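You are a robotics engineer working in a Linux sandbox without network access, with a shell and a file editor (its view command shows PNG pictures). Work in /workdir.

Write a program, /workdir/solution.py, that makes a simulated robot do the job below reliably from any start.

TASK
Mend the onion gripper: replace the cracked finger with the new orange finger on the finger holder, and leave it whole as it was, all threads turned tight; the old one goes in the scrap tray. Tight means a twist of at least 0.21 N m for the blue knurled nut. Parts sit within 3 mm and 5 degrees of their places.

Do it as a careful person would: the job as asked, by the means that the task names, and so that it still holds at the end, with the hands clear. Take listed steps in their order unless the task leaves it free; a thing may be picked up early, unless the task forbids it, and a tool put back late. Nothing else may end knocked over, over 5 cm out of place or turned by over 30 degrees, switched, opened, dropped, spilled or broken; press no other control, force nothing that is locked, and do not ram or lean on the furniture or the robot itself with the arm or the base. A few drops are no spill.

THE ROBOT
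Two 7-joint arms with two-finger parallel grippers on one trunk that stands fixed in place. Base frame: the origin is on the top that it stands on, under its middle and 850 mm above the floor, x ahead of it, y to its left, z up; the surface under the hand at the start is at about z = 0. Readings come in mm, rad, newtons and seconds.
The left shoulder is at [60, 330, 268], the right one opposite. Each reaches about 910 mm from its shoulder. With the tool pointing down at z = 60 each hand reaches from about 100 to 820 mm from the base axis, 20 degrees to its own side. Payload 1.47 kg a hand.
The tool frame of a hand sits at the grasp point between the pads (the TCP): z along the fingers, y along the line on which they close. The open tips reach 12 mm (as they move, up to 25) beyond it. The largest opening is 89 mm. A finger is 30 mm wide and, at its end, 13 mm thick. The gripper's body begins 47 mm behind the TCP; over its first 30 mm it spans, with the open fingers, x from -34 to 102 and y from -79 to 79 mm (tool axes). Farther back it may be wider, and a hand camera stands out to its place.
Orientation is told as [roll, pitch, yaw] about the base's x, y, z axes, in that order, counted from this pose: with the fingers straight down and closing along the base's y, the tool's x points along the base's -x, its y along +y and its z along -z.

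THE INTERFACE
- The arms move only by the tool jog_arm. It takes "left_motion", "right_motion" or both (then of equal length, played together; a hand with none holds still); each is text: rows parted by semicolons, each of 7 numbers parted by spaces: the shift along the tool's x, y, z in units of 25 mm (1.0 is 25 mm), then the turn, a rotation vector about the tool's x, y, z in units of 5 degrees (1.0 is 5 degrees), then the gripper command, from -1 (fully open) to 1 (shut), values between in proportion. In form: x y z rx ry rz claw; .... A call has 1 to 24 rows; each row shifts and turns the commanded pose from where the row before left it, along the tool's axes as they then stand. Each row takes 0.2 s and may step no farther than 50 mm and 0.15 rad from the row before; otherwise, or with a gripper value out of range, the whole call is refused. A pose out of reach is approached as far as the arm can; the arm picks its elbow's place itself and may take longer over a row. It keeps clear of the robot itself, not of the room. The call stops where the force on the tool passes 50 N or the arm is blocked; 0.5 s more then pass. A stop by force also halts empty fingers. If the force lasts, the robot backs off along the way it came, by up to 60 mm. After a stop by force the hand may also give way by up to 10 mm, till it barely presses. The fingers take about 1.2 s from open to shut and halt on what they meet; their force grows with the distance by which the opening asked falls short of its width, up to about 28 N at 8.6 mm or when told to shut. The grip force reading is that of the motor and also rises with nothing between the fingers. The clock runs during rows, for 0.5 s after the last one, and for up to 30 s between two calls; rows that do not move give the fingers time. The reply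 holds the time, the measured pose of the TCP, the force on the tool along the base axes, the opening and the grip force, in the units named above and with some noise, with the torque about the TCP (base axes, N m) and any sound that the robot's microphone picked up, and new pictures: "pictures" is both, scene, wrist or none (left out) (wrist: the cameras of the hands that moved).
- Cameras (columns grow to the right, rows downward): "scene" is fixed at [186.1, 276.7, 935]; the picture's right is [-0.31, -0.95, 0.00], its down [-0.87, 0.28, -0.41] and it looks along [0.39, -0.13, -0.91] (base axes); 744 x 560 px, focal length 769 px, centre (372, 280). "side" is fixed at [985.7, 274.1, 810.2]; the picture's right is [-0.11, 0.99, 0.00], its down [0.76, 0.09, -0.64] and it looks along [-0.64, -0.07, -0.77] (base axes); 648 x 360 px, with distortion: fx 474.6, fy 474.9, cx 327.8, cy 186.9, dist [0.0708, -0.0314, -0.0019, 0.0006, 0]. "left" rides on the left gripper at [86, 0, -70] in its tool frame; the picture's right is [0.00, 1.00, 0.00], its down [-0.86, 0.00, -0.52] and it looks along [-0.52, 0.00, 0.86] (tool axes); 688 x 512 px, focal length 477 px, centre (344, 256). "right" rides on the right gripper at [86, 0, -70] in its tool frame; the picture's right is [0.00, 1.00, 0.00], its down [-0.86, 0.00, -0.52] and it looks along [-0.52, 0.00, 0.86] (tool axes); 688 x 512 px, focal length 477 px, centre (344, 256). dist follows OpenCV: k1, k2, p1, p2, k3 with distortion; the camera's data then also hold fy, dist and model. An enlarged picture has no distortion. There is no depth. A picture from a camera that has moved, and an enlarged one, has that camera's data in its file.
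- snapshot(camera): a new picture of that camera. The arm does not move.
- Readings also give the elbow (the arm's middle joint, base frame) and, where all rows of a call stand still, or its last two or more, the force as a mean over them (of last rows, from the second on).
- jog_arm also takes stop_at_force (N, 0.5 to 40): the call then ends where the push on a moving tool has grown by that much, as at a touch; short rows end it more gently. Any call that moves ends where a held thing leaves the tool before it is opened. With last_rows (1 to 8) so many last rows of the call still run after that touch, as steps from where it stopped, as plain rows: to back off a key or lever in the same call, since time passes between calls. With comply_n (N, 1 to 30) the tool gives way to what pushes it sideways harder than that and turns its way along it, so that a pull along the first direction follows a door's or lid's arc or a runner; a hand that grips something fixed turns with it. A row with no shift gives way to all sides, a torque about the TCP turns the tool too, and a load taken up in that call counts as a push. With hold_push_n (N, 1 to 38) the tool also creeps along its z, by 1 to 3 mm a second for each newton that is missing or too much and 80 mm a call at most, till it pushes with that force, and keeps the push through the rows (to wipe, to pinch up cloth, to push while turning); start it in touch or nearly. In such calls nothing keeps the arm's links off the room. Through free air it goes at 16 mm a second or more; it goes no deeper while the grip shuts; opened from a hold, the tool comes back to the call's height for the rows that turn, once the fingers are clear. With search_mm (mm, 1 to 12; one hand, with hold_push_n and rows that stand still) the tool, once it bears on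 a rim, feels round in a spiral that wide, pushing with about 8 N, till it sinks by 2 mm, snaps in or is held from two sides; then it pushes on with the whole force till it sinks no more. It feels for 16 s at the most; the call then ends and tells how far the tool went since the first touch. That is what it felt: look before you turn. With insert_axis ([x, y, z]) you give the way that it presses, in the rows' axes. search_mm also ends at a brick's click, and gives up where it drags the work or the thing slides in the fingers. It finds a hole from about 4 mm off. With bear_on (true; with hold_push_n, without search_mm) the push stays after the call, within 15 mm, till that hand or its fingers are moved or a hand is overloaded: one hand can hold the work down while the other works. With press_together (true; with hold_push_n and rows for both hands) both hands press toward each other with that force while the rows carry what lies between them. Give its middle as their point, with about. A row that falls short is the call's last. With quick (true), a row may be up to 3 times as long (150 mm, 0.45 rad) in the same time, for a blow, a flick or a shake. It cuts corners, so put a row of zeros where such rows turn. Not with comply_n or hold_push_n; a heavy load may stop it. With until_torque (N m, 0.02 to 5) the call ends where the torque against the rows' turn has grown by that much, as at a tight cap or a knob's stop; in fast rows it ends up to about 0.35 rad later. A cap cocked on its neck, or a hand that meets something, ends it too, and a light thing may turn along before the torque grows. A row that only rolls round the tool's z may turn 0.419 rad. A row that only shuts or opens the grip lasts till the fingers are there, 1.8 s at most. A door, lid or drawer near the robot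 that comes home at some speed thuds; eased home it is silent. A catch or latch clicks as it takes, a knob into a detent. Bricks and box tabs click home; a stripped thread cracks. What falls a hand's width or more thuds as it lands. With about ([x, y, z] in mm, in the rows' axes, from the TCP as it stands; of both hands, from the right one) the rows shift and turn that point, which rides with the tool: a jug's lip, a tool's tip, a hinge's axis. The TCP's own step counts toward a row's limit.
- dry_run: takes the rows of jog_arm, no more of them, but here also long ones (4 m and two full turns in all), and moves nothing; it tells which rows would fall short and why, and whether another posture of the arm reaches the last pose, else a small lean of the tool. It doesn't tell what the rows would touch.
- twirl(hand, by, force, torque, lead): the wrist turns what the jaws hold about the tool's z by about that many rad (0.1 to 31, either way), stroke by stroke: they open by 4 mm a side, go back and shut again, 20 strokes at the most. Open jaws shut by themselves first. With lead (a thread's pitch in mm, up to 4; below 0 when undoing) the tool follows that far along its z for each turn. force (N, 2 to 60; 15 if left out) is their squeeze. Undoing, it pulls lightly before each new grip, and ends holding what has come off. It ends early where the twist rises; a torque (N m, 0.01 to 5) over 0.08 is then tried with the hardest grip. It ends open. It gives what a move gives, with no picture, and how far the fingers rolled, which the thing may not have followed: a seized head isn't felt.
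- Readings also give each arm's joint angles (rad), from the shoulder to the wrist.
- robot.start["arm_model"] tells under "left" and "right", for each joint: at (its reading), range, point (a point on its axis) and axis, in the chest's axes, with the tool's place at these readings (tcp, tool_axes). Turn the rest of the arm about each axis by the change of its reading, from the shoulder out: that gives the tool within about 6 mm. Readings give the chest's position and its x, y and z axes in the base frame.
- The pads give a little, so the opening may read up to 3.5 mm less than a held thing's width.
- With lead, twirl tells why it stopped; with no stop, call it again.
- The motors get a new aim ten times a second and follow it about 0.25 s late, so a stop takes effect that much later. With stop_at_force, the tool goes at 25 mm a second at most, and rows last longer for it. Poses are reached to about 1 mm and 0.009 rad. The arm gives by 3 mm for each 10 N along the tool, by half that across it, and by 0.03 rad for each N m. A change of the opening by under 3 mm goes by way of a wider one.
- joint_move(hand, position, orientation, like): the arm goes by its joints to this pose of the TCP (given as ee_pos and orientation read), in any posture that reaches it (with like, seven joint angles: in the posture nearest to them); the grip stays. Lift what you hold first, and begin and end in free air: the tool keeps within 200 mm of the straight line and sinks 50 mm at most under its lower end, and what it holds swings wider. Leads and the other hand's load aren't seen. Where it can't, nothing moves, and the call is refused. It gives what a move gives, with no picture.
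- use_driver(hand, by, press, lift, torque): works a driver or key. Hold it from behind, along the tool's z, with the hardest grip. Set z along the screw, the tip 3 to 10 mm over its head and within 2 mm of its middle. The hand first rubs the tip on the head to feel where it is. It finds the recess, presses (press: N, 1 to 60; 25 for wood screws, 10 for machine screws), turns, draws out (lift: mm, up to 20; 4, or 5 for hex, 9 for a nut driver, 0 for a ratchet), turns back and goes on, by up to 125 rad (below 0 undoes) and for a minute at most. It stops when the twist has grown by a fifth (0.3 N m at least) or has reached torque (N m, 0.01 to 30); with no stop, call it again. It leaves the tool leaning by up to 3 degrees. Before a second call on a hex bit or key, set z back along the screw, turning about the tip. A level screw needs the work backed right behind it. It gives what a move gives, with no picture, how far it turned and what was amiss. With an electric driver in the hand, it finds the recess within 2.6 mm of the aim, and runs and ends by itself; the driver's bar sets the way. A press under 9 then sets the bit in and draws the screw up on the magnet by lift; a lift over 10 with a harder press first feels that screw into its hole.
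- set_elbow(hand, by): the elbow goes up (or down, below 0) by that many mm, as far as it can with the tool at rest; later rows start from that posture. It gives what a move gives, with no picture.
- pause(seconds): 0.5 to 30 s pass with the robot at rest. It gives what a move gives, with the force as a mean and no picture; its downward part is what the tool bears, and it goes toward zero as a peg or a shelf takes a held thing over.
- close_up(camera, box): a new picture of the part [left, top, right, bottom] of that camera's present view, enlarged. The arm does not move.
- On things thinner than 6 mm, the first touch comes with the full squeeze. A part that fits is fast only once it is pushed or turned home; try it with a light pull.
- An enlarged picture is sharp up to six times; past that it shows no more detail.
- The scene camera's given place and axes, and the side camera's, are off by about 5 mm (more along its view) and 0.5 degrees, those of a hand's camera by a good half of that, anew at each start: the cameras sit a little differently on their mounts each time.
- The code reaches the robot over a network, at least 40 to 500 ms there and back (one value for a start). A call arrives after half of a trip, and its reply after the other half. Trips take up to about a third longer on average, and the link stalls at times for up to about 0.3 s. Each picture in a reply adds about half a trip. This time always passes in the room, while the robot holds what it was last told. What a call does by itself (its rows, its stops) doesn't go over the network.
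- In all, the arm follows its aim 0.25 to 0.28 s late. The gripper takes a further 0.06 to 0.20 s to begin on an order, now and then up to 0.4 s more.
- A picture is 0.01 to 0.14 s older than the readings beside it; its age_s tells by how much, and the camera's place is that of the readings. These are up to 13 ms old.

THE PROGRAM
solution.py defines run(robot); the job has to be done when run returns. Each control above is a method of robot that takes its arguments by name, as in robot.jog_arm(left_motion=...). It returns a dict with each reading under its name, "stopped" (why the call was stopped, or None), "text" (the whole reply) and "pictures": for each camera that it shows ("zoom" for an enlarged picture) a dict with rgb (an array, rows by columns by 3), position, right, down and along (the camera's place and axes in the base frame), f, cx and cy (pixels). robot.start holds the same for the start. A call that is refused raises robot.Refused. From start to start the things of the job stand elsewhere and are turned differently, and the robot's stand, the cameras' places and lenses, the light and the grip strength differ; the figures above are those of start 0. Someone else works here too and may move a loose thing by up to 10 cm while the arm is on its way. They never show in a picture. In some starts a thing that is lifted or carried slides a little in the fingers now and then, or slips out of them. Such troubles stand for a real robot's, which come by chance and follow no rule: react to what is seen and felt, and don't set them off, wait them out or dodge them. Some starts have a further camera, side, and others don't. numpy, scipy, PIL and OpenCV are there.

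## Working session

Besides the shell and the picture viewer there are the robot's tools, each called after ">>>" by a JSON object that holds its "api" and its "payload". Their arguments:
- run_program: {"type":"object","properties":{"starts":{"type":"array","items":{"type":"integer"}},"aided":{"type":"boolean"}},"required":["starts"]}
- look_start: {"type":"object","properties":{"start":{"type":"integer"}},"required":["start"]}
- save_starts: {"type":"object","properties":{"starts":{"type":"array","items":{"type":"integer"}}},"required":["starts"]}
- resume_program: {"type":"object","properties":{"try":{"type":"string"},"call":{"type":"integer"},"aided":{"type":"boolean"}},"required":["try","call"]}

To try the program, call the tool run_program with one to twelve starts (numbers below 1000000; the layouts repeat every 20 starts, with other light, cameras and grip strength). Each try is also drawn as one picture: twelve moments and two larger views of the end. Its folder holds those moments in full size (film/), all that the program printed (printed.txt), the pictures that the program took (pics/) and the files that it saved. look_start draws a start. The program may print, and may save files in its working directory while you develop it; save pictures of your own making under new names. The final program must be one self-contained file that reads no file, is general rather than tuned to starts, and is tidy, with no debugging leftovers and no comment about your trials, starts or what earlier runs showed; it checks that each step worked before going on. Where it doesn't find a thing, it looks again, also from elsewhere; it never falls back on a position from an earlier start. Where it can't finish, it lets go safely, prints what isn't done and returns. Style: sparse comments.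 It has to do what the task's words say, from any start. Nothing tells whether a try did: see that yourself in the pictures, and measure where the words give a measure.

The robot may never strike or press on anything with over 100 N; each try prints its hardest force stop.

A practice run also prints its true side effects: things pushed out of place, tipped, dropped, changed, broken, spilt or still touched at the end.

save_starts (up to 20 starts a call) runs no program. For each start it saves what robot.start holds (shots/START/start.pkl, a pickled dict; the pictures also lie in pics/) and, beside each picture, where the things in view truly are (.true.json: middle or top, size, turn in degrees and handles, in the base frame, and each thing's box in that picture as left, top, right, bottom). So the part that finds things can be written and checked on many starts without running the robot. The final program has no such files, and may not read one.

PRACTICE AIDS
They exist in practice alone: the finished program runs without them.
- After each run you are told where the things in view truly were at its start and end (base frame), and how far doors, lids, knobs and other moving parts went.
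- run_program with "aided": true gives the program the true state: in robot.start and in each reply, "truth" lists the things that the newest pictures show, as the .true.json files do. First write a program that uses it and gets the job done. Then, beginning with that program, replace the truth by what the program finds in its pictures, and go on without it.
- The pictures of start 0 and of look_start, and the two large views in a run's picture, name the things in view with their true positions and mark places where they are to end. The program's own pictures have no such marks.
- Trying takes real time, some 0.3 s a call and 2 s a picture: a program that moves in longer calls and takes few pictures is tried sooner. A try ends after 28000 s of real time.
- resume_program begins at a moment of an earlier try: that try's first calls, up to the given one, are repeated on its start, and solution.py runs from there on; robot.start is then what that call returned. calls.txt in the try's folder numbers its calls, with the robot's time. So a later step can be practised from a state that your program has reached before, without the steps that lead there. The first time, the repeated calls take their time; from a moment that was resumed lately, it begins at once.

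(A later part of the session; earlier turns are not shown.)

View /workdir/tmp/sc0.png

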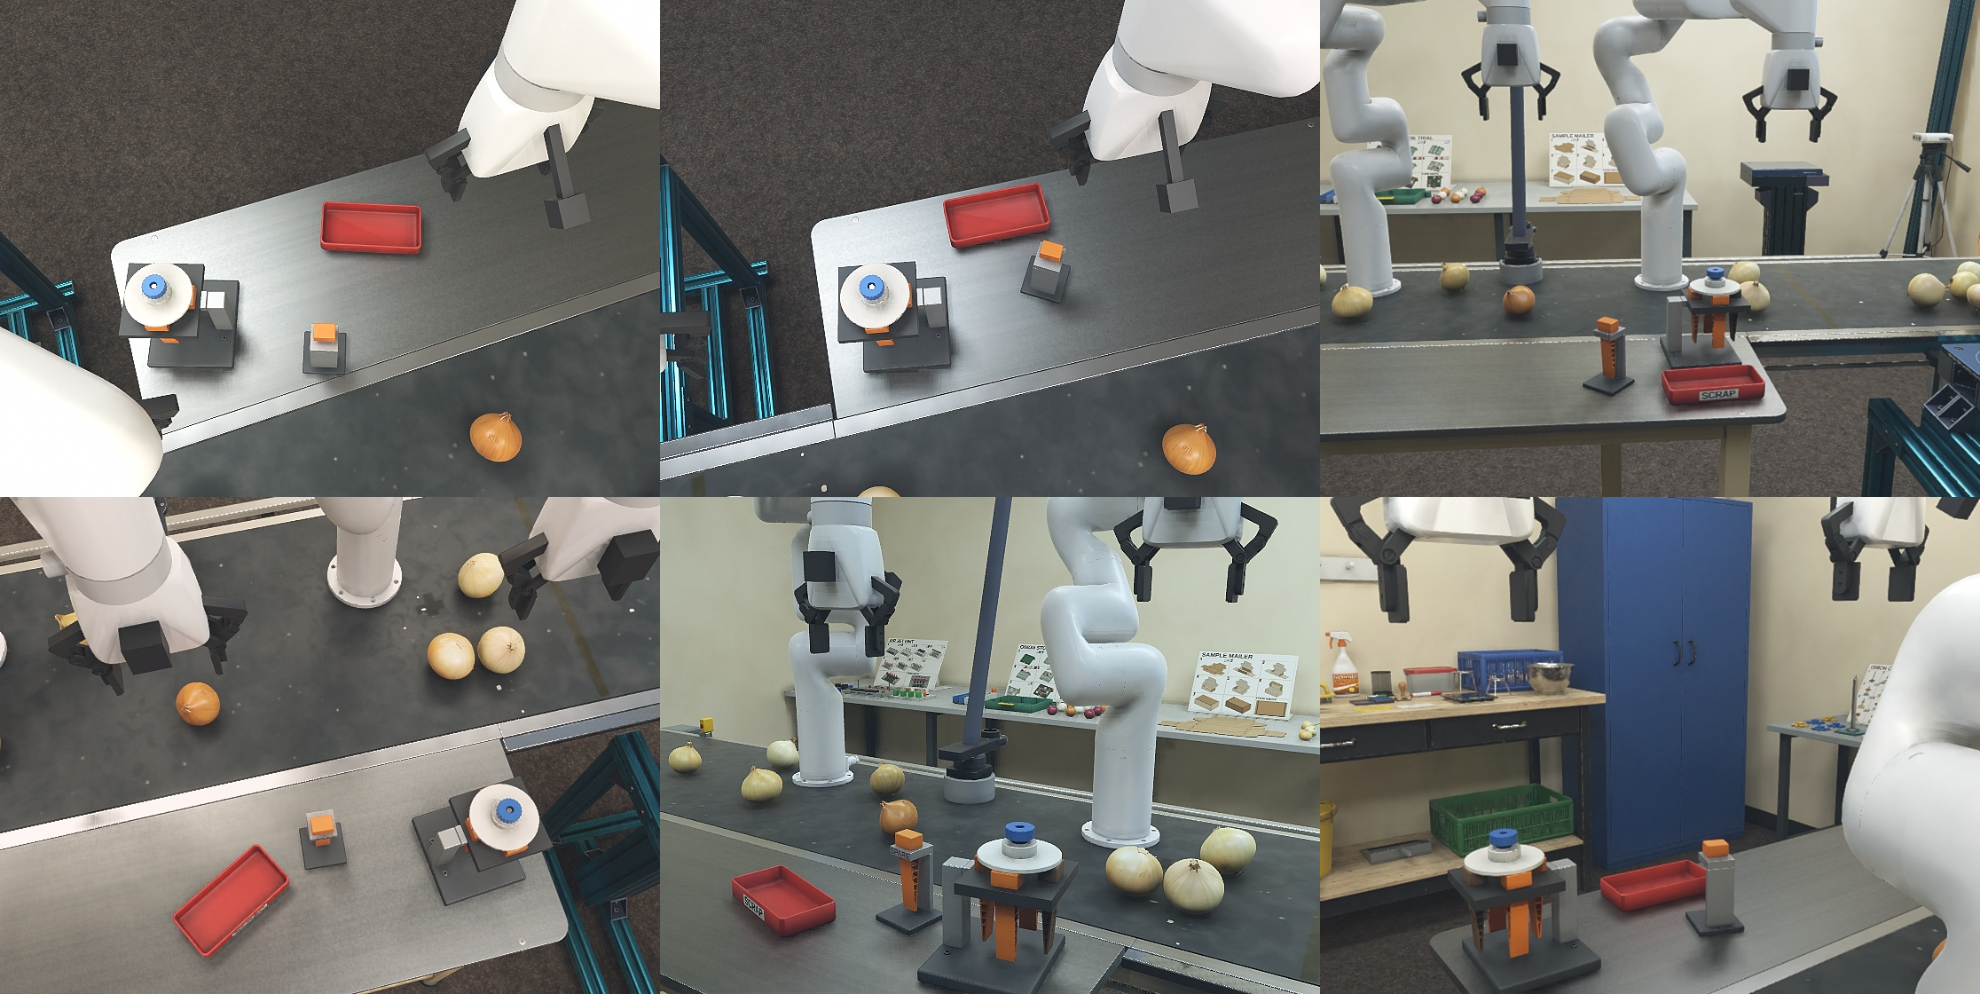

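View /workdir/tmp/sc12.png

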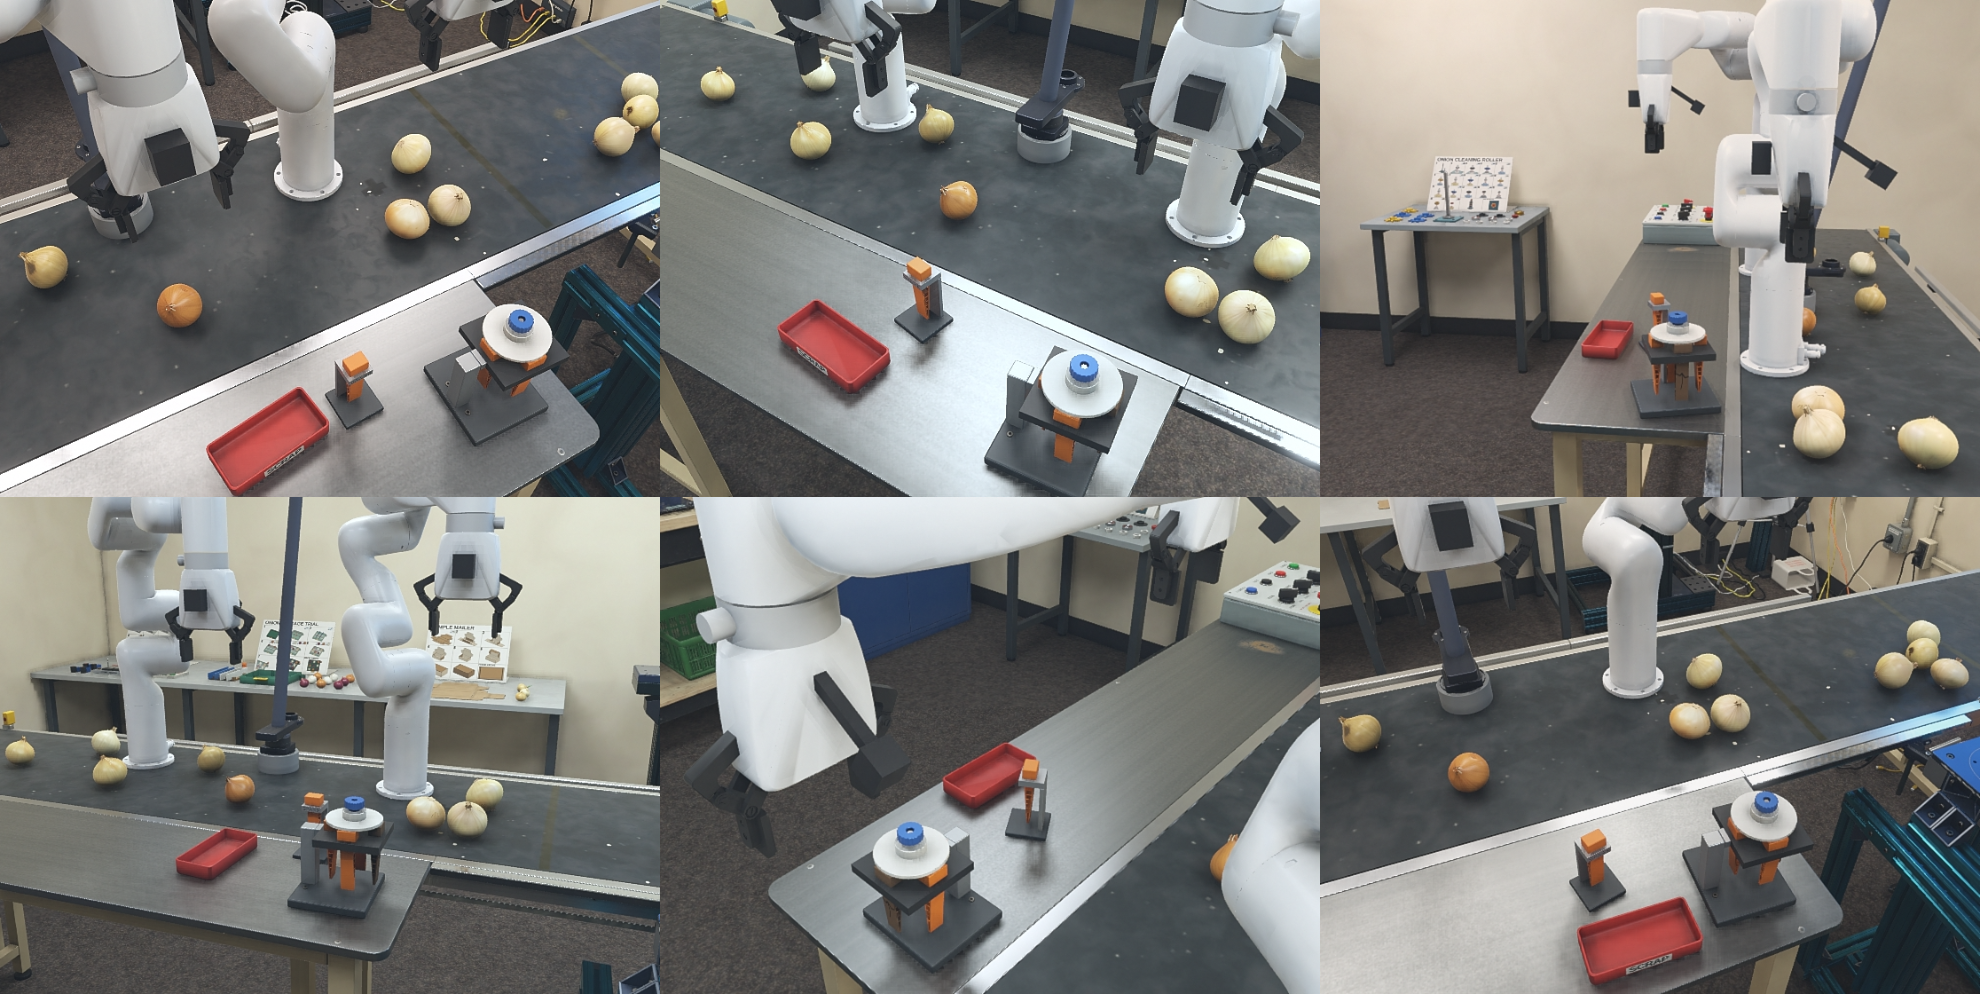

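```bash
cd /workdir; cat > lib0.py <<'E'
import numpy as np, cv2, pickle, json
from scipy.spatial.transform import Rotation as Rot
R0=np.diag([-1.,1,-1])
def rot_of(rpy): return Rot.from_euler('xyz',rpy).as_matrix()@R0
def down(yaw,pitch=0,roll=0): return Rot.from_euler('xyz',[roll,pitch,yaw]).as_matrix()@R0
class Arm:
    def __init__(s,robot,hand):
        s.robot,s.hand=robot,hand; s.last=robot.start; s.claw=-1
    @property
    def p(s): return np.array(s.last[s.hand+'_ee_pos'],float)
    @property
    def R(s): return rot_of(s.last[s.hand+'_orientation'])
    def rows(s,p,R,step=40,turn=.13,p0=None,Ra=None):
        p0=s.p if p0 is None else p0; Ra=s.R if Ra is None else Ra
        rv=Rot.from_matrix(Ra.T@R).as_rotvec()
        n=max(1,int(np.ceil(max(np.linalg.norm(p-p0)/step,np.linalg.norm(rv)/turn))))
        out=[]
        for i in range(n):
            Ri=Ra@Rot.from_rotvec(rv*i/n).as_matrix()
            out.append([*(Ri.T@(p-p0)/n/25),*(np.degrees(rv/n)/5),s.claw])
        return out
    def jog(s,rows,**kw):
        txt='; '.join(' '.join('%.5f'%v for v in r) for r in rows)
        s.last=s.robot.jog_arm(**{s.hand+'_motion':txt},**kw)
        return s.last
    def move(s,p,R=None,step=40,turn=.13,**kw):
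        R=s.R if R is None else R
        rows=s.rows(np.array(p,float),R,step,turn)
        while rows:
            r=s.jog(rows[:24],**(kw if len(rows)<=24 else {k:v for k,v in kw.items() if k!='pictures'})); rows=rows[24:]
            if r['stopped']: break
        return r
    def grip(s,c):
        s.claw=c
        return s.jog([[0,0,0,0,0,0,c]])
def find(truth,name): return [t for t in truth if t['name']==name]
E
cat lib0.py > solution.py; cat >> solution.py <<'E'
def run(robot):
    T=robot.start['truth']; print(T)
    nut=np.array(find(T,'blue knurled nut')[0]['centre'])
    hold=np.array(find(T,'finger holder')[0]['centre'])
    L=Arm(robot,'left')
    shots=[]
    def look(target,yaw,pitch,dist):
        R=down(np.radians(yaw),np.radians(pitch))
        al=R@np.array([-.518,0,.855])
        cam=target-al*dist
        p=cam-R@np.array([86,0,-70])
        r=L.move(p,R,pictures='wrist')
        print(np.round(p,1),yaw,pitch,r['text'])
        shots.append(r['pictures']['left'])
        return r
    g=nut*[1,1,0]+[0,0,110]
    look(g,0,0,260)
    look(g,0,20,240)
    look(g,-45,-10,260)
    look(g,-100,-30,260)
    z=robot.close_up(camera='left',box=[194,120,494,400]); print(z['text'],{k:v for k,v in z['pictures']['zoom'].items() if k!='rgb'})
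    look(g,-100,-50,290)
    z=robot.close_up(camera='left',box=[194,120,494,400])
    look(g,-100,0,300)
    look(g,0,0,300)
    h=hold*[1,1,0]+[0,0,80]
    look(h,-60,0,300)
    look(h,-60,0,220)
    look(h,-100,-30,250)
    z=robot.close_up(camera='left',box=[194,120,494,400])
    look(h,-130,-30,250)
    z=robot.close_up(camera='left',box=[194,120,494,400])
    pickle.dump(shots,open('shots.pkl','wb'))
E
```

```text
(no output)
```

>>> {"api": "run_program", "payload": {"starts": [3], "aided": true}}

```text
start 3: the program ran to its end; ended at 32 s after 15 calls; force stops 0; side effects: none; picture: runs/002_start3/film.png
truly, at the start (base frame, mm): onion gripper middle [551.0, 359.0, 77.0], turned -176.0 degrees; orange finger middle [552.0, 343.0, 76.0], turned -176.0 degrees; orange finger middle [584.0, 379.0, 76.0], turned -86.0 degrees; orange finger middle [516.0, 374.0, 76.0], turned -86.0 degrees; orange finger middle [500.0, 155.0, 62.0], turned 86.0 degrees; round cover middle [549.0, 376.0, 132.0], turned -175.0 degrees; blue knurled nut middle [550.0, 376.0, 149.0], turned -176.0 degrees; cracked finger middle [547.0, 410.0, 76.0], turned -176.0 degrees; grip scrap top [547.0, 18.0, 4.0], turned 120.0 degrees; onion middle [250.0, 20.0, 31.0], turned 0.0 degrees; finger holder middle [500.0, 155.0, 47.0], turned 86.0 degrees; scrap tray middle [547.0, 18.0, 13.0], turned 120.0 degrees; onion middle [258.0, 417.0, 31.0], turned 0.0 degrees; onion middle [266.0, 496.0, 36.0], turned 0.0 degrees
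truly, at the end (base frame, mm): onion gripper middle [551.0, 359.0, 77.0], turned -176.0 degrees; orange finger middle [552.0, 343.0, 76.0], turned -176.0 degrees; orange finger middle [584.0, 379.0, 76.0], turned -86.0 degrees; orange finger middle [500.0, 155.0, 62.0], turned 86.0 degrees; round cover middle [549.0, 376.0, 132.0], turned -175.0 degrees; blue knurled nut middle [550.0, 376.0, 149.0], turned -176.0 degrees; cracked finger middle [547.0, 410.0, 76.0], turned -176.0 degrees; grip scrap top [547.0, 18.0, 4.0], turned 120.0 degrees; finger holder middle [500.0, 155.0, 47.0], turned 86.0 degrees; scrap tray middle [547.0, 18.0, 13.0], turned 120.0 degrees; onion middle [250.0, 20.0, 31.0], turned 0.0 degrees; onion middle [258.0, 417.0, 31.0], turned 0.0 degrees; onion middle [266.0, 496.0, 36.0], turned 0.0 degrees
9.5, 556.9]
left joints allow a turn about the tool's z of: [5.236, -0.698]
chest position: [0.0, 0.0, 267.9]
chest axes: [[1.0, 0.0, 0.0], [0.0, 1.0, 0.0], [0.0, 0.0, 1.0]]
[486.  179.2 198.1] -60 0 t: 25.1
left_ee_pos: [486.3, 178.7, 197.8]
left_orientation: [-0.007, 0.0, -1.047]
left_force: [-0.9, 0.3, 0.7]
left_ft_torque: [-0.02, -0.01, -0.03]
left_width: 88.5
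left_gripper_force: 0.1
left_joint angles: [-1.267, -0.45, 1.468, 2.129, 0.506, 1.124, 2.047]
left_elbow: [75.7, 197.6, 534.7]
right_ee_pos: [390.7, 29.2, 367.9]
right_orientation: [0.0, 0.0, 0.0]
right_force: [0.0, 0.5, -0.1]
right_ft_torque: [-0.02, 0.03, 0.02]
right_width: 88.6
right_gripper_force: 0.0
right_joint angles: [0.752, 0.044, 0.077, 1.588, -0.003, 1.51, -2.313]
right_elbow: [107.9, -279.5, 556.9]
left joints allow a turn about the tool's z of: [5.411, -0.175]
chest position: [0.0, 0.0, 267.9]
chest axes: [[1.0, 0.0, 0.0], [0.0, 1.0, 0.0], [0.0, 0.0, 1.0]]
[519.  262.9 182.7] -100 -30 t: 27.7
left_ee_pos: [518.6, 262.0, 182.7]
left_orientation: [0.003, -0.525, -1.749]
left_force: [0.0, -0.4, -0.2]
left_ft_torque: [0.01, 0.01, -0.02]
left_width: 88.5
left_gripper_force: 0.0
left_joint angles: [-1.264, 0.344, 1.278, 2.098, 0.22, 1.038, 1.283]
left_elbow: [140.7, 419.8, 539.5]
right_ee_pos: [390.7, 29.4, 368.0]
right_orientation: [0.0, 0.0, 0.0]
right_force: [-0.8, 0.1, -0.1]
right_ft_torque: [0.0, 0.01, 0.01]
right_width: 88.6
right_gripper_force: 0.0
right_joint angles: [0.752, 0.045, 0.077, 1.587, -0.003, 1.51, -2.313]
right_elbow: [107.9, -279.5, 556.9]
left joints allow a turn about the tool's z of: [5.236, -1.92]
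chest position: [0.0, 0.0, 267.9]
chest axes: [[1.0, 0.0001, 0.0], [-0.0001, 1.0, 0.0], [0.0, 0.0, 1.0]]
[570.4 238.9 182.7] -130 -30 t: 30.7
left_ee_pos: [571.7, 239.7, 185.2]
left_orientation: [0.005, -0.522, -2.272]
left_force: [0.5, 0.2, 0.9]
left_ft_torque: [0.05, 0.02, 0.0]
left_width: 88.5
left_gripper_force: 0.1
left_joint angles: [-0.782, 0.731, 1.065, 1.576, -0.161, 1.421, 1.148]
left_elbow: [245.5, 447.8, 467.2]
right_ee_pos: [390.8, 29.2, 367.9]
right_orientation: [0.0, 0.0, 0.0]
right_force: [-0.5, 0.7, -0.4]
right_ft_torque: [0.03, -0.02, 0.03]
right_width: 88.6
right_gripper_force: 0.1
right_joint angles: [0.752, 0.045, 0.077, 1.587, -0.003, 1.51, -2.313]
right_elbow: [107.9, -279.5, 556.9]
left joints allow a turn about the tool's z of: [4.712, -2.094]
chest position: [0.0, 0.0, 267.9]
chest axes: [[1.0, -0.0001, 0.0], [0.0001, 1.0, 0.0], [0.0, 0.0, 1.0]]
```

```bash
cd /workdir; ls -R runs/002_start3 | head -80; cat runs/002_start3/calls.txt | cut -c1-300; grep -E "^\[|ee_pos|left_ori" runs/002_start3/printed.txt | grep -v right_ | cut -c1-600
```

```text
runs/002_start3:
calls.txt
film
film.png
pics
printed.txt
shots.pkl
solution.py

runs/002_start3/film:
00_0s.png
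01_8s.png
02_8s.png
03_13s.png
04_13s.png
05_20s.png
06_20s.png
07_26s.png
08_26s.png
09_31s.png
10_31s.png
11_32s.png

runs/002_start3/pics:
000_left.json
000_left.png
000_right.json
000_right.png
000_scene.json
000_scene.png
000_side.json
000_side.png
001_left.json
001_left.png
002_left.json
002_left.png
003_left.json
003_left.png
005_left.json
005_left.png
006_zoom.json
006_zoom.png
007_left.json
007_left.png
008_zoom.json
008_zoom.png
010_left.json
010_left.png
011_left.json
011_left.png
013_left.json
013_left.png
014_left.json
014_left.png
016_left.json
016_left.png
017_zoom.json
017_zoom.png
018_left.json
018_left.png
020_zoom.json
020_zoom.png
1 1.8 s jog_arm
2 4.7 s jog_arm
3 7.4 s jog_arm
4 10.2 s jog_arm
5 10.8 s close_up
6 12.4 s jog_arm
7 13.0 s close_up
8 15.5 s jog_arm
9 19.4 s jog_arm
10 22.7 s jog_arm
11 25.1 s jog_arm
12 27.7 s jog_arm
13 28.3 s close_up
14 30.7 s jog_arm
15 31.3 s close_up
[{'name': 'onion gripper', 'centre': [551.0, 359.0, 77.0], 'size': [130.0, 135.0, 153.0], 'yaw': -176.0, 'tilt': 0, 'foot_top_z': [0.0, 153.0]}, {'name': 'orange finger', 'centre': [552.0, 343.0, 76.0], 'size': [28.0, 20.0, 96.0], 'yaw': -176.0, 'tilt': 0, 'foot_top_z': [28.0, 124.0]}, {'name': 'orange finger', 'centre': [584.0, 379.0, 76.0], 'size': [28.0, 20.0, 96.0], 'yaw': -86.0, 'tilt': 0, 'foot_top_z': [28.0, 124.0]}, {'name': 'orange finger', 'centre': [516.0, 374.0, 76.0], 'size': [28.0, 20.0, 96.0], 'yaw': -86.0, 'tilt': 0, 'foot_top_z': [28.0, 124.0]}, {'name': 'orange finger', 'cent
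[501.3 376.  262.3] 0 0 t: 1.8
left_ee_pos: [498.1, 374.0, 262.8]
left_orientation: [0.0, 0.003, 0.0]
[560.2 376.  250.2] 0 20 t: 4.7
left_ee_pos: [563.0, 378.6, 248.4]
left_orientation: [0.0, 0.349, -0.004]
[497.4 428.6 251.5] -45 -10 t: 7.4
left_ee_pos: [497.1, 428.3, 251.0]
left_orientation: [0.005, -0.176, -0.785]
[570.5 492.5 217.6] -100 -30 t: 10.2
left_ee_pos: [570.9, 491.2, 219.2]
left_orientation: [-0.002, -0.529, -1.745]
[580.8 550.9 175.2] -100 -50 t: 12.4
left_ee_pos: [573.7, 516.2, 199.9]
left_orientation: [-0.002, -0.677, -1.738]
[562.1 444.3 296.5] -100 0 t: 15.5
left_ee_pos: [560.5, 447.1, 295.4]
left_orientation: [0.002, -0.002, -1.752]
[480.6 376.  296.5] 0 0 t: 19.4
left_ee_pos: [482.3, 374.8, 297.1]
left_orientation: [0.004, -0.004, 0.002]
[465.3 215.1 266.5] -60 0 t: 22.7
left_ee_pos: [464.2, 216.1, 266.7]
left_orientation: [-0.002, 0.002, -1.049]
[486.  179.2 198.1] -60 0 t: 25.1
left_ee_pos: [486.3, 178.7, 197.8]
left_orientation: [-0.007, 0.0, -1.047]
[519.  262.9 182.7] -100 -30 t: 27.7
left_ee_pos: [518.6, 262.0, 182.7]
left_orientation: [0.003, -0.525, -1.749]
[570.4 238.9 182.7] -130 -30 t: 30.7
left_ee_pos: [571.7, 239.7, 185.2]
left_orientation: [0.005, -0.522, -2.272]
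```

View /workdir/runs/002_start3/film.png

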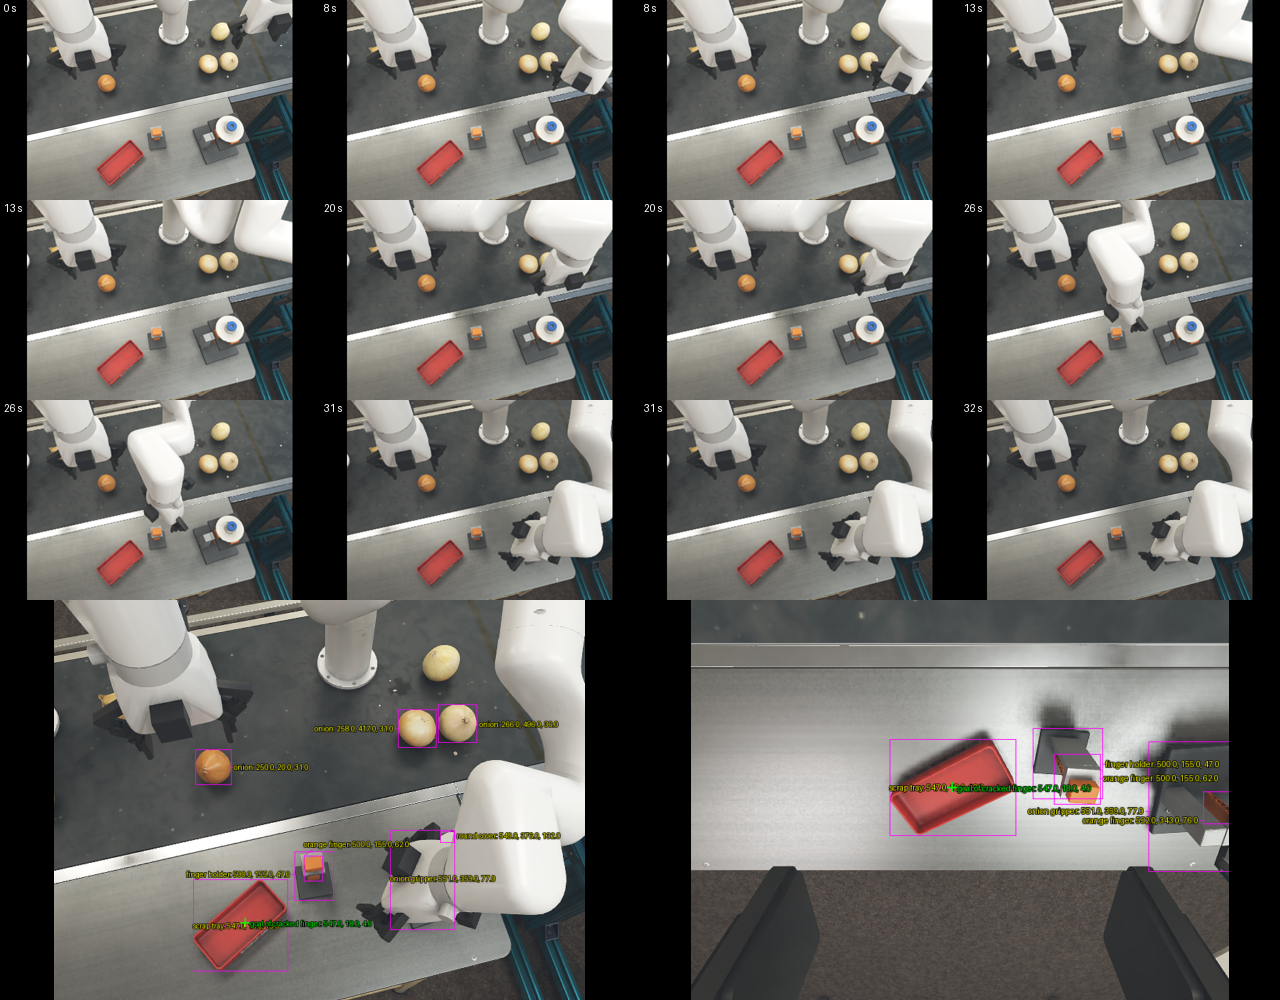

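```bash
cd /workdir; cat > mont.py <<'E'
import sys,cv2,numpy as np
out=sys.argv[1]; cols=int(sys.argv[2]); fs=sys.argv[3:]
ims=[]
for f in fs:
    i=cv2.imread(f); h,w=i.shape[:2]; s=min(688/w,512/h)
    if s!=1: i=cv2.resize(i,None,fx=s,fy=s,interpolation=cv2.INTER_AREA)
    c=np.zeros((512,688,3),np.uint8); c[:min(512,i.shape[0]),:min(688,i.shape[1])]=i[:512,:688]
    cv2.putText(c,'/'.join(f.split('/')[-3:]),(4,14),0,.45,(0,255,255),1); ims.append(c)
while len(ims)%cols: ims.append(ims[0]*0)
cv2.imwrite(out,np.vstack([np.hstack(ims[i:i+cols]) for i in range(0,len(ims),cols)]))
E
P=runs/002_start3/pics; python3 mont.py tmp/a.png 2 $P/001_left.png $P/002_left.png $P/003_left.png $P/005_left.png;  python3 mont.py tmp/b.png 2 $P/013_left.png $P/014_left.png $P/017_zoom.png $P/020_zoom.png; cat $P/008_zoom.json; file $P/008_zoom.png
```

```text
{"position": [592.9, 625.1, 199.9], "right": [0.9856, -0.1688, 0.0004], "down": [-0.058, -0.3363, 0.94], "along": [-0.1585, -0.9265, -0.3413], "f": 871.6, "cx": 344.0, "cy": 248.7, "age_s": 0.036}bash: file: command not found
```

View /workdir/tmp/a.png

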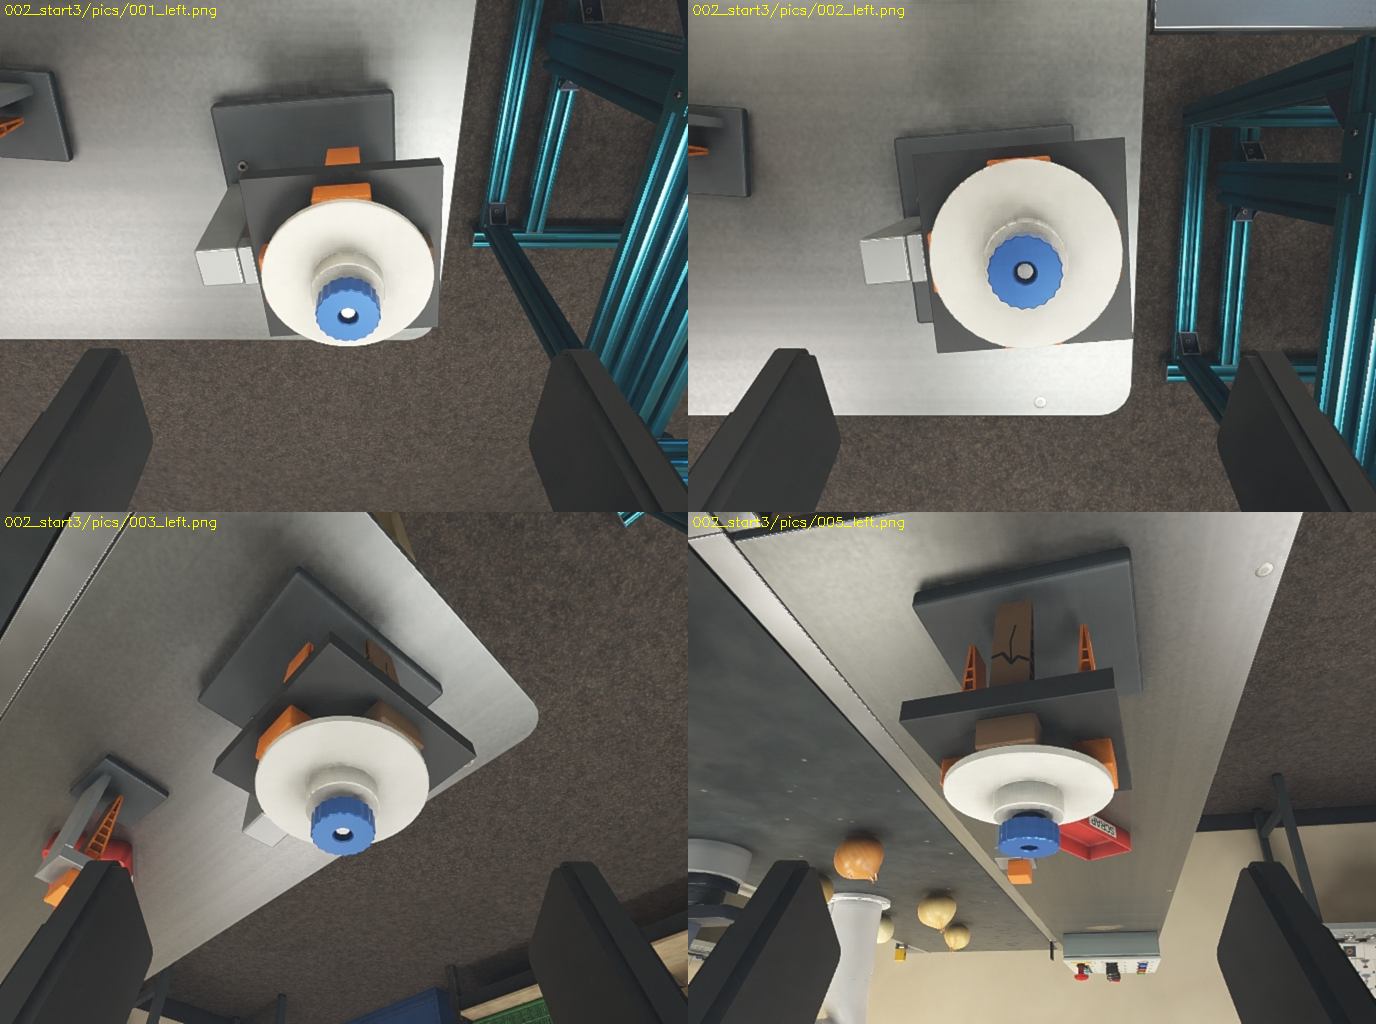

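View /workdir/tmp/b.png

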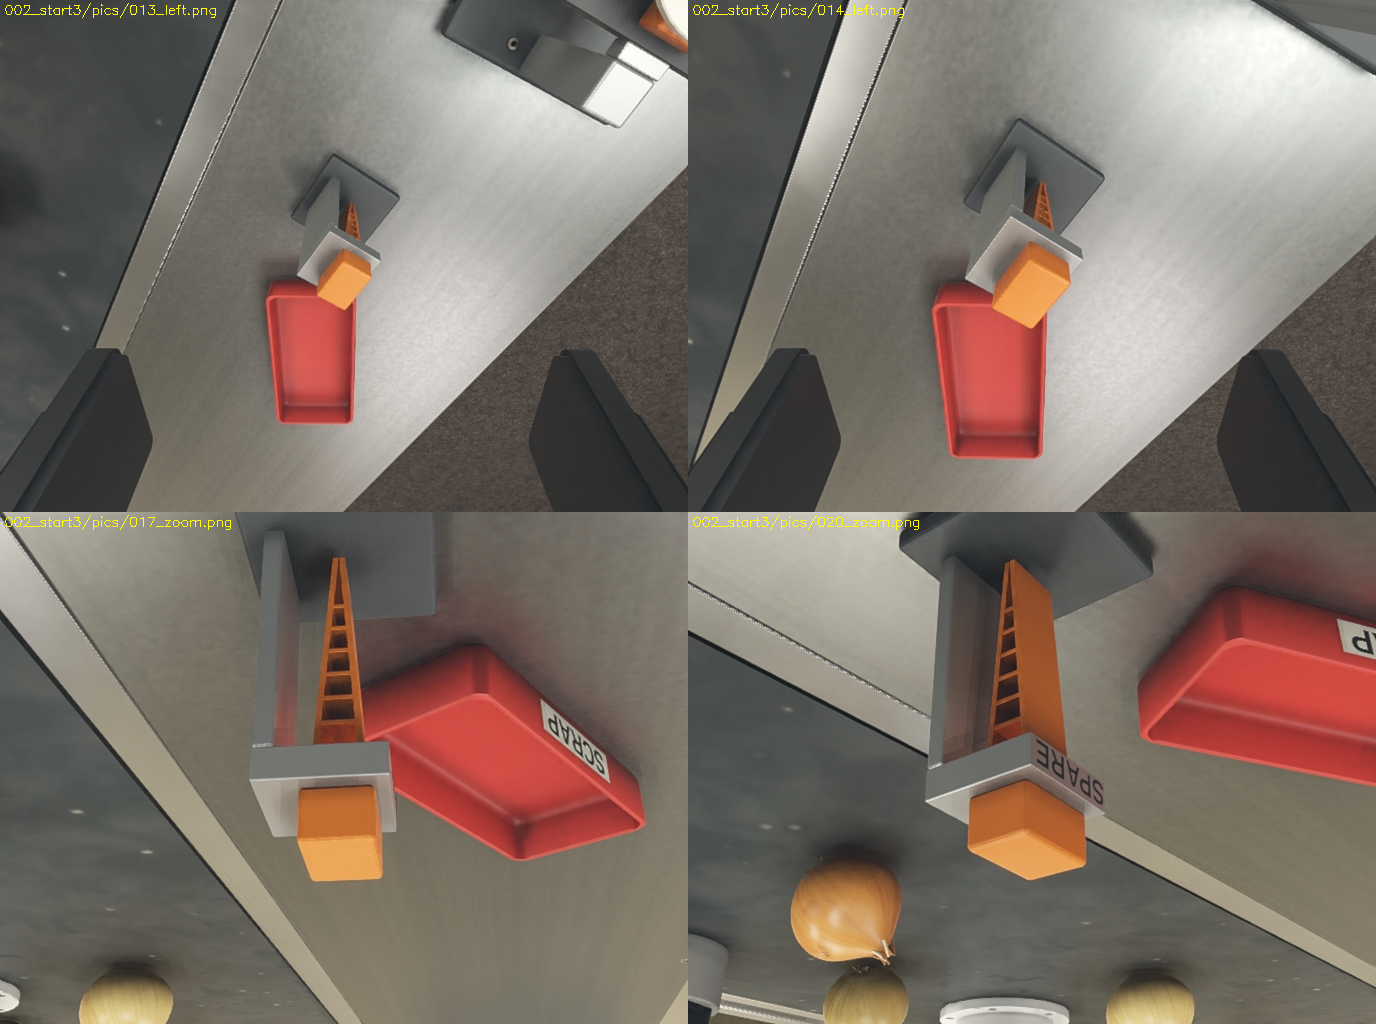

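View /workdir/runs/002_start3/pics/008_zoom.png

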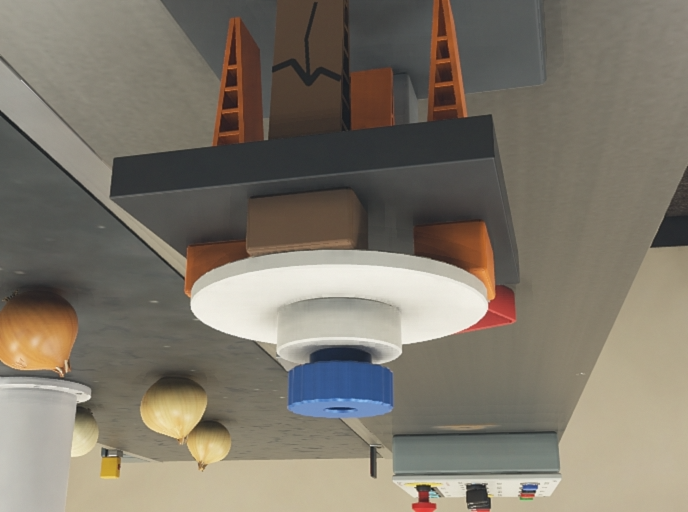

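```bash
cd /workdir; cat lib0.py > solution.py; cat >> solution.py <<'E'
def run(robot):
    L=Arm(robot,'left')
    def show(tag,r=None):
        r=r or L.last
        print(tag,r['t'],r['left_ee_pos'],r['left_orientation'],r['left_force'],r['left_width'],r['left_gripper_force'],r['stopped'])
    def pause(t=.5):
        L.last=robot.pause(seconds=t); show('  pause')
    L.move([410,270,300],down(0)); show('moved'); pause(); pause(); pause()
    L.move([410,270,80],down(0)); show('moved'); pause(); pause()
    L.move([410,270,60],down(0)); show('moved'); pause(); pause()
    L.move([411,270,60],down(0)); show('moved'); pause(); pause()
    L.move([411,269.5,60],down(0)); show('moved'); pause(); pause()
    for c in [-1,-.5,-.1,.2,.4,.6,1]:
        L.grip(c); show('grip %s'%c); pause()
        L.move([411,270,35]); pause()
        r=L.move([411,270,5],step=1.5,stop_at_force=4); show('touch'); 
        if c==-1: print(r['text'])
        pause()
        r=L.jog([[0,0,-.4,0,0,0,c]]); show('up10'); pause()
        L.move([411,270,60],pictures='wrist'); pause()
    print(robot.dry_run(left_motion='4 0 0 0 0 0 1; 0 0 0 0 0 -30 1;-20 0 0 0 0 0 1'))
E
```

```text
(no output)
```

>>> {"api": "run_program", "payload": {"starts": [3], "aided": true}}

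```text
start 3: the program ran to its end; ended at 129 s after 87 calls; force stops 0; side effects: none; picture: runs/003_start3/film.png
truly, at the start (base frame, mm): onion gripper middle [551.0, 359.0, 77.0], turned -176.0 degrees; orange finger middle [552.0, 343.0, 76.0], turned -176.0 degrees; orange finger middle [584.0, 379.0, 76.0], turned -86.0 degrees; orange finger middle [516.0, 374.0, 76.0], turned -86.0 degrees; orange finger middle [500.0, 155.0, 62.0], turned 86.0 degrees; round cover middle [549.0, 376.0, 132.0], turned -175.0 degrees; blue knurled nut middle [550.0, 376.0, 149.0], turned -176.0 degrees; cracked finger middle [547.0, 410.0, 76.0], turned -176.0 degrees; grip scrap top [547.0, 18.0, 4.0], turned 120.0 degrees; onion middle [250.0, 20.0, 31.0], turned 0.0 degrees; finger holder middle [500.0, 155.0, 47.0], turned 86.0 degrees; scrap tray middle [547.0, 18.0, 13.0], turned 120.0 degrees; onion middle [258.0, 417.0, 31.0], turned 0.0 degrees; onion middle [266.0, 496.0, 36.0], turned 0.0 degrees
truly, at the end (base frame, mm): onion gripper middle [551.0, 359.0, 77.0], turned -176.0 degrees; orange finger middle [552.0, 343.0, 76.0], turned -176.0 degrees; orange finger middle [584.0, 379.0, 76.0], turned -86.0 degrees; orange finger middle [500.0, 155.0, 62.0], turned 86.0 degrees; round cover middle [549.0, 376.0, 132.0], turned -175.0 degrees; blue knurled nut middle [550.0, 376.0, 149.0], turned -176.0 degrees; cracked finger middle [547.0, 410.0, 76.0], turned -176.0 degrees; grip scrap top [547.0, 18.0, 4.0], turned 120.0 degrees; finger holder middle [500.0, 155.0, 47.0], turned 86.0 degrees; onion middle [258.0, 417.0, 31.0], turned 0.0 degrees; onion middle [266.0, 496.0, 36.0], turned 0.0 degrees; scrap tray middle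 [547.0, 18.0, 13.0], turned 120.0 degrees; onion middle [250.0, 20.0, 31.0], turned 0.0 degrees; onion middle [124.0, 510.0, 33.0], turned 0.0 degrees
412.4, 271.5, 34.2] [0.0, 0.0, 0.0] [1.4, 0.1, 0.4] 0.2 23.0 None
  pause 125.8 [412.4, 271.5, 34.0] [0.0, 0.0, 0.0] [0.8, -0.6, -0.7] 0.2 22.6 None
  pause 128.5 [410.3, 270.0, 60.7] [0.0, 0.0, 0.0] [-0.3, -1.1, -0.5] 0.2 23.3 None
{'stopped': None, 'text': "left hand would fall short: row 1, 2, 3 (row 1: the arm would meet the robot's body; short by 10.0 mm and 0.0 rad; another posture of the arm reaches the last pose)", 'left hand would fall short': "row 1, 2, 3 (row 1: the arm would meet the robot's body; short by 10.0 mm and 0.0 rad; another posture of the arm reaches the last pose)", 'truth': [{'name': 'onion gripper', 'centre': [551.0, 359.0, 77.0], 'size': [130.0, 135.0, 153.0], 'yaw': -176.0, 'tilt': 0, 'foot_top_z': [0.0, 153.0]}, {'name': 'orange finger', 'centre': [552.0, 343.0, 76.0], 'size': [28.0, 20.0, 96.0], 'yaw': -176.0, 'tilt': 0, 'foot_top_z': [28.0, 124.0]}, {'name': 'orange finger', 'centre': [584.0, 379.0, 76.0], 'size': [28.0, 20.0, 96.0], 'yaw': -86.0, 'tilt': 0, 'foot_top_z': [28.0, 124.0]}, {'name': 'orange finger', 'centre': [500.0, 155.0, 62.0], 'size': [28.0, 20.0, 96.0], 'yaw': 86.0, 'tilt': 0, 'foot_top_z': [14.0, 110.0]}, {'name': 'round cover', 'centre': [549.0, 376.0, 132.0], 'size': [86.0, 86.0, 17.0], 'yaw': -175.0, 'tilt': 0, 'foot_top_z': [124.0, 141.0]}, {'name': 'blue knurled nut', 'centre': [550.0, 376.0, 149.0], 'size': [30.0, 30.0, 16.0], 'yaw': -176.0, 'tilt': 0, 'foot_top_z': [141.0, 157.0]}, {'name': 'cracked finger', 'centre': [547.0, 410.0, 76.0], 'size': [28.0, 20.0, 96.0], 'yaw': -176.0, 'tilt': 0, 'foot_top_z': [28.0, 124.0]}, {'name': 'grip scrap', 'top': [547.0, 18.0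, 4.0], 'size': [144.0, 66.0], 'yaw': 120.0}, {'name': 'finger holder', 'centre': [500.0, 155.0, 47.0], 'size': [60.0, 60.0, 94.0], 'yaw': 86.0, 'tilt': 0, 'foot_top_z': [0.0, 94.0]}, {'name': 'onion', 'centre': [258.0, 417.0, 31.0], 'size': [78.0, 73.0, 62.0], 'yaw': 0.0, 'tilt': 0, 'foot_top_z': [0.0, 62.0]}, {'name': 'onion', 'centre': [266.0, 496.0, 36.0], 'size': [71.0, 73.0, 72.0], 'yaw': 0.0, 'tilt': 0, 'foot_top_z': [0.0, 72.0]}, {'name': 'scrap tray', 'centre': [547.0, 18.0, 13.0], 'size': [150.0, 72.0, 26.0], 'yaw': 120.0, 'tilt': 0, 'foot_top_z': [0.0, 26.0]}, {'name': 'onion', 'centre': [250.0, 20.0, 31.0], 'size': [64.0, 66.0, 61.0], 'yaw': 0.0, 'tilt': 0, 'foot_top_z': [0.0, 61.0]}, {'name': 'onion', 'centre': [124.0, 510.0, 33.0], 'size': [75.0, 72.0, 67.0], 'yaw': 0.0, 'tilt': 0, 'foot_top_z': [0.0, 67.0]}], 'pictures': {}}
```

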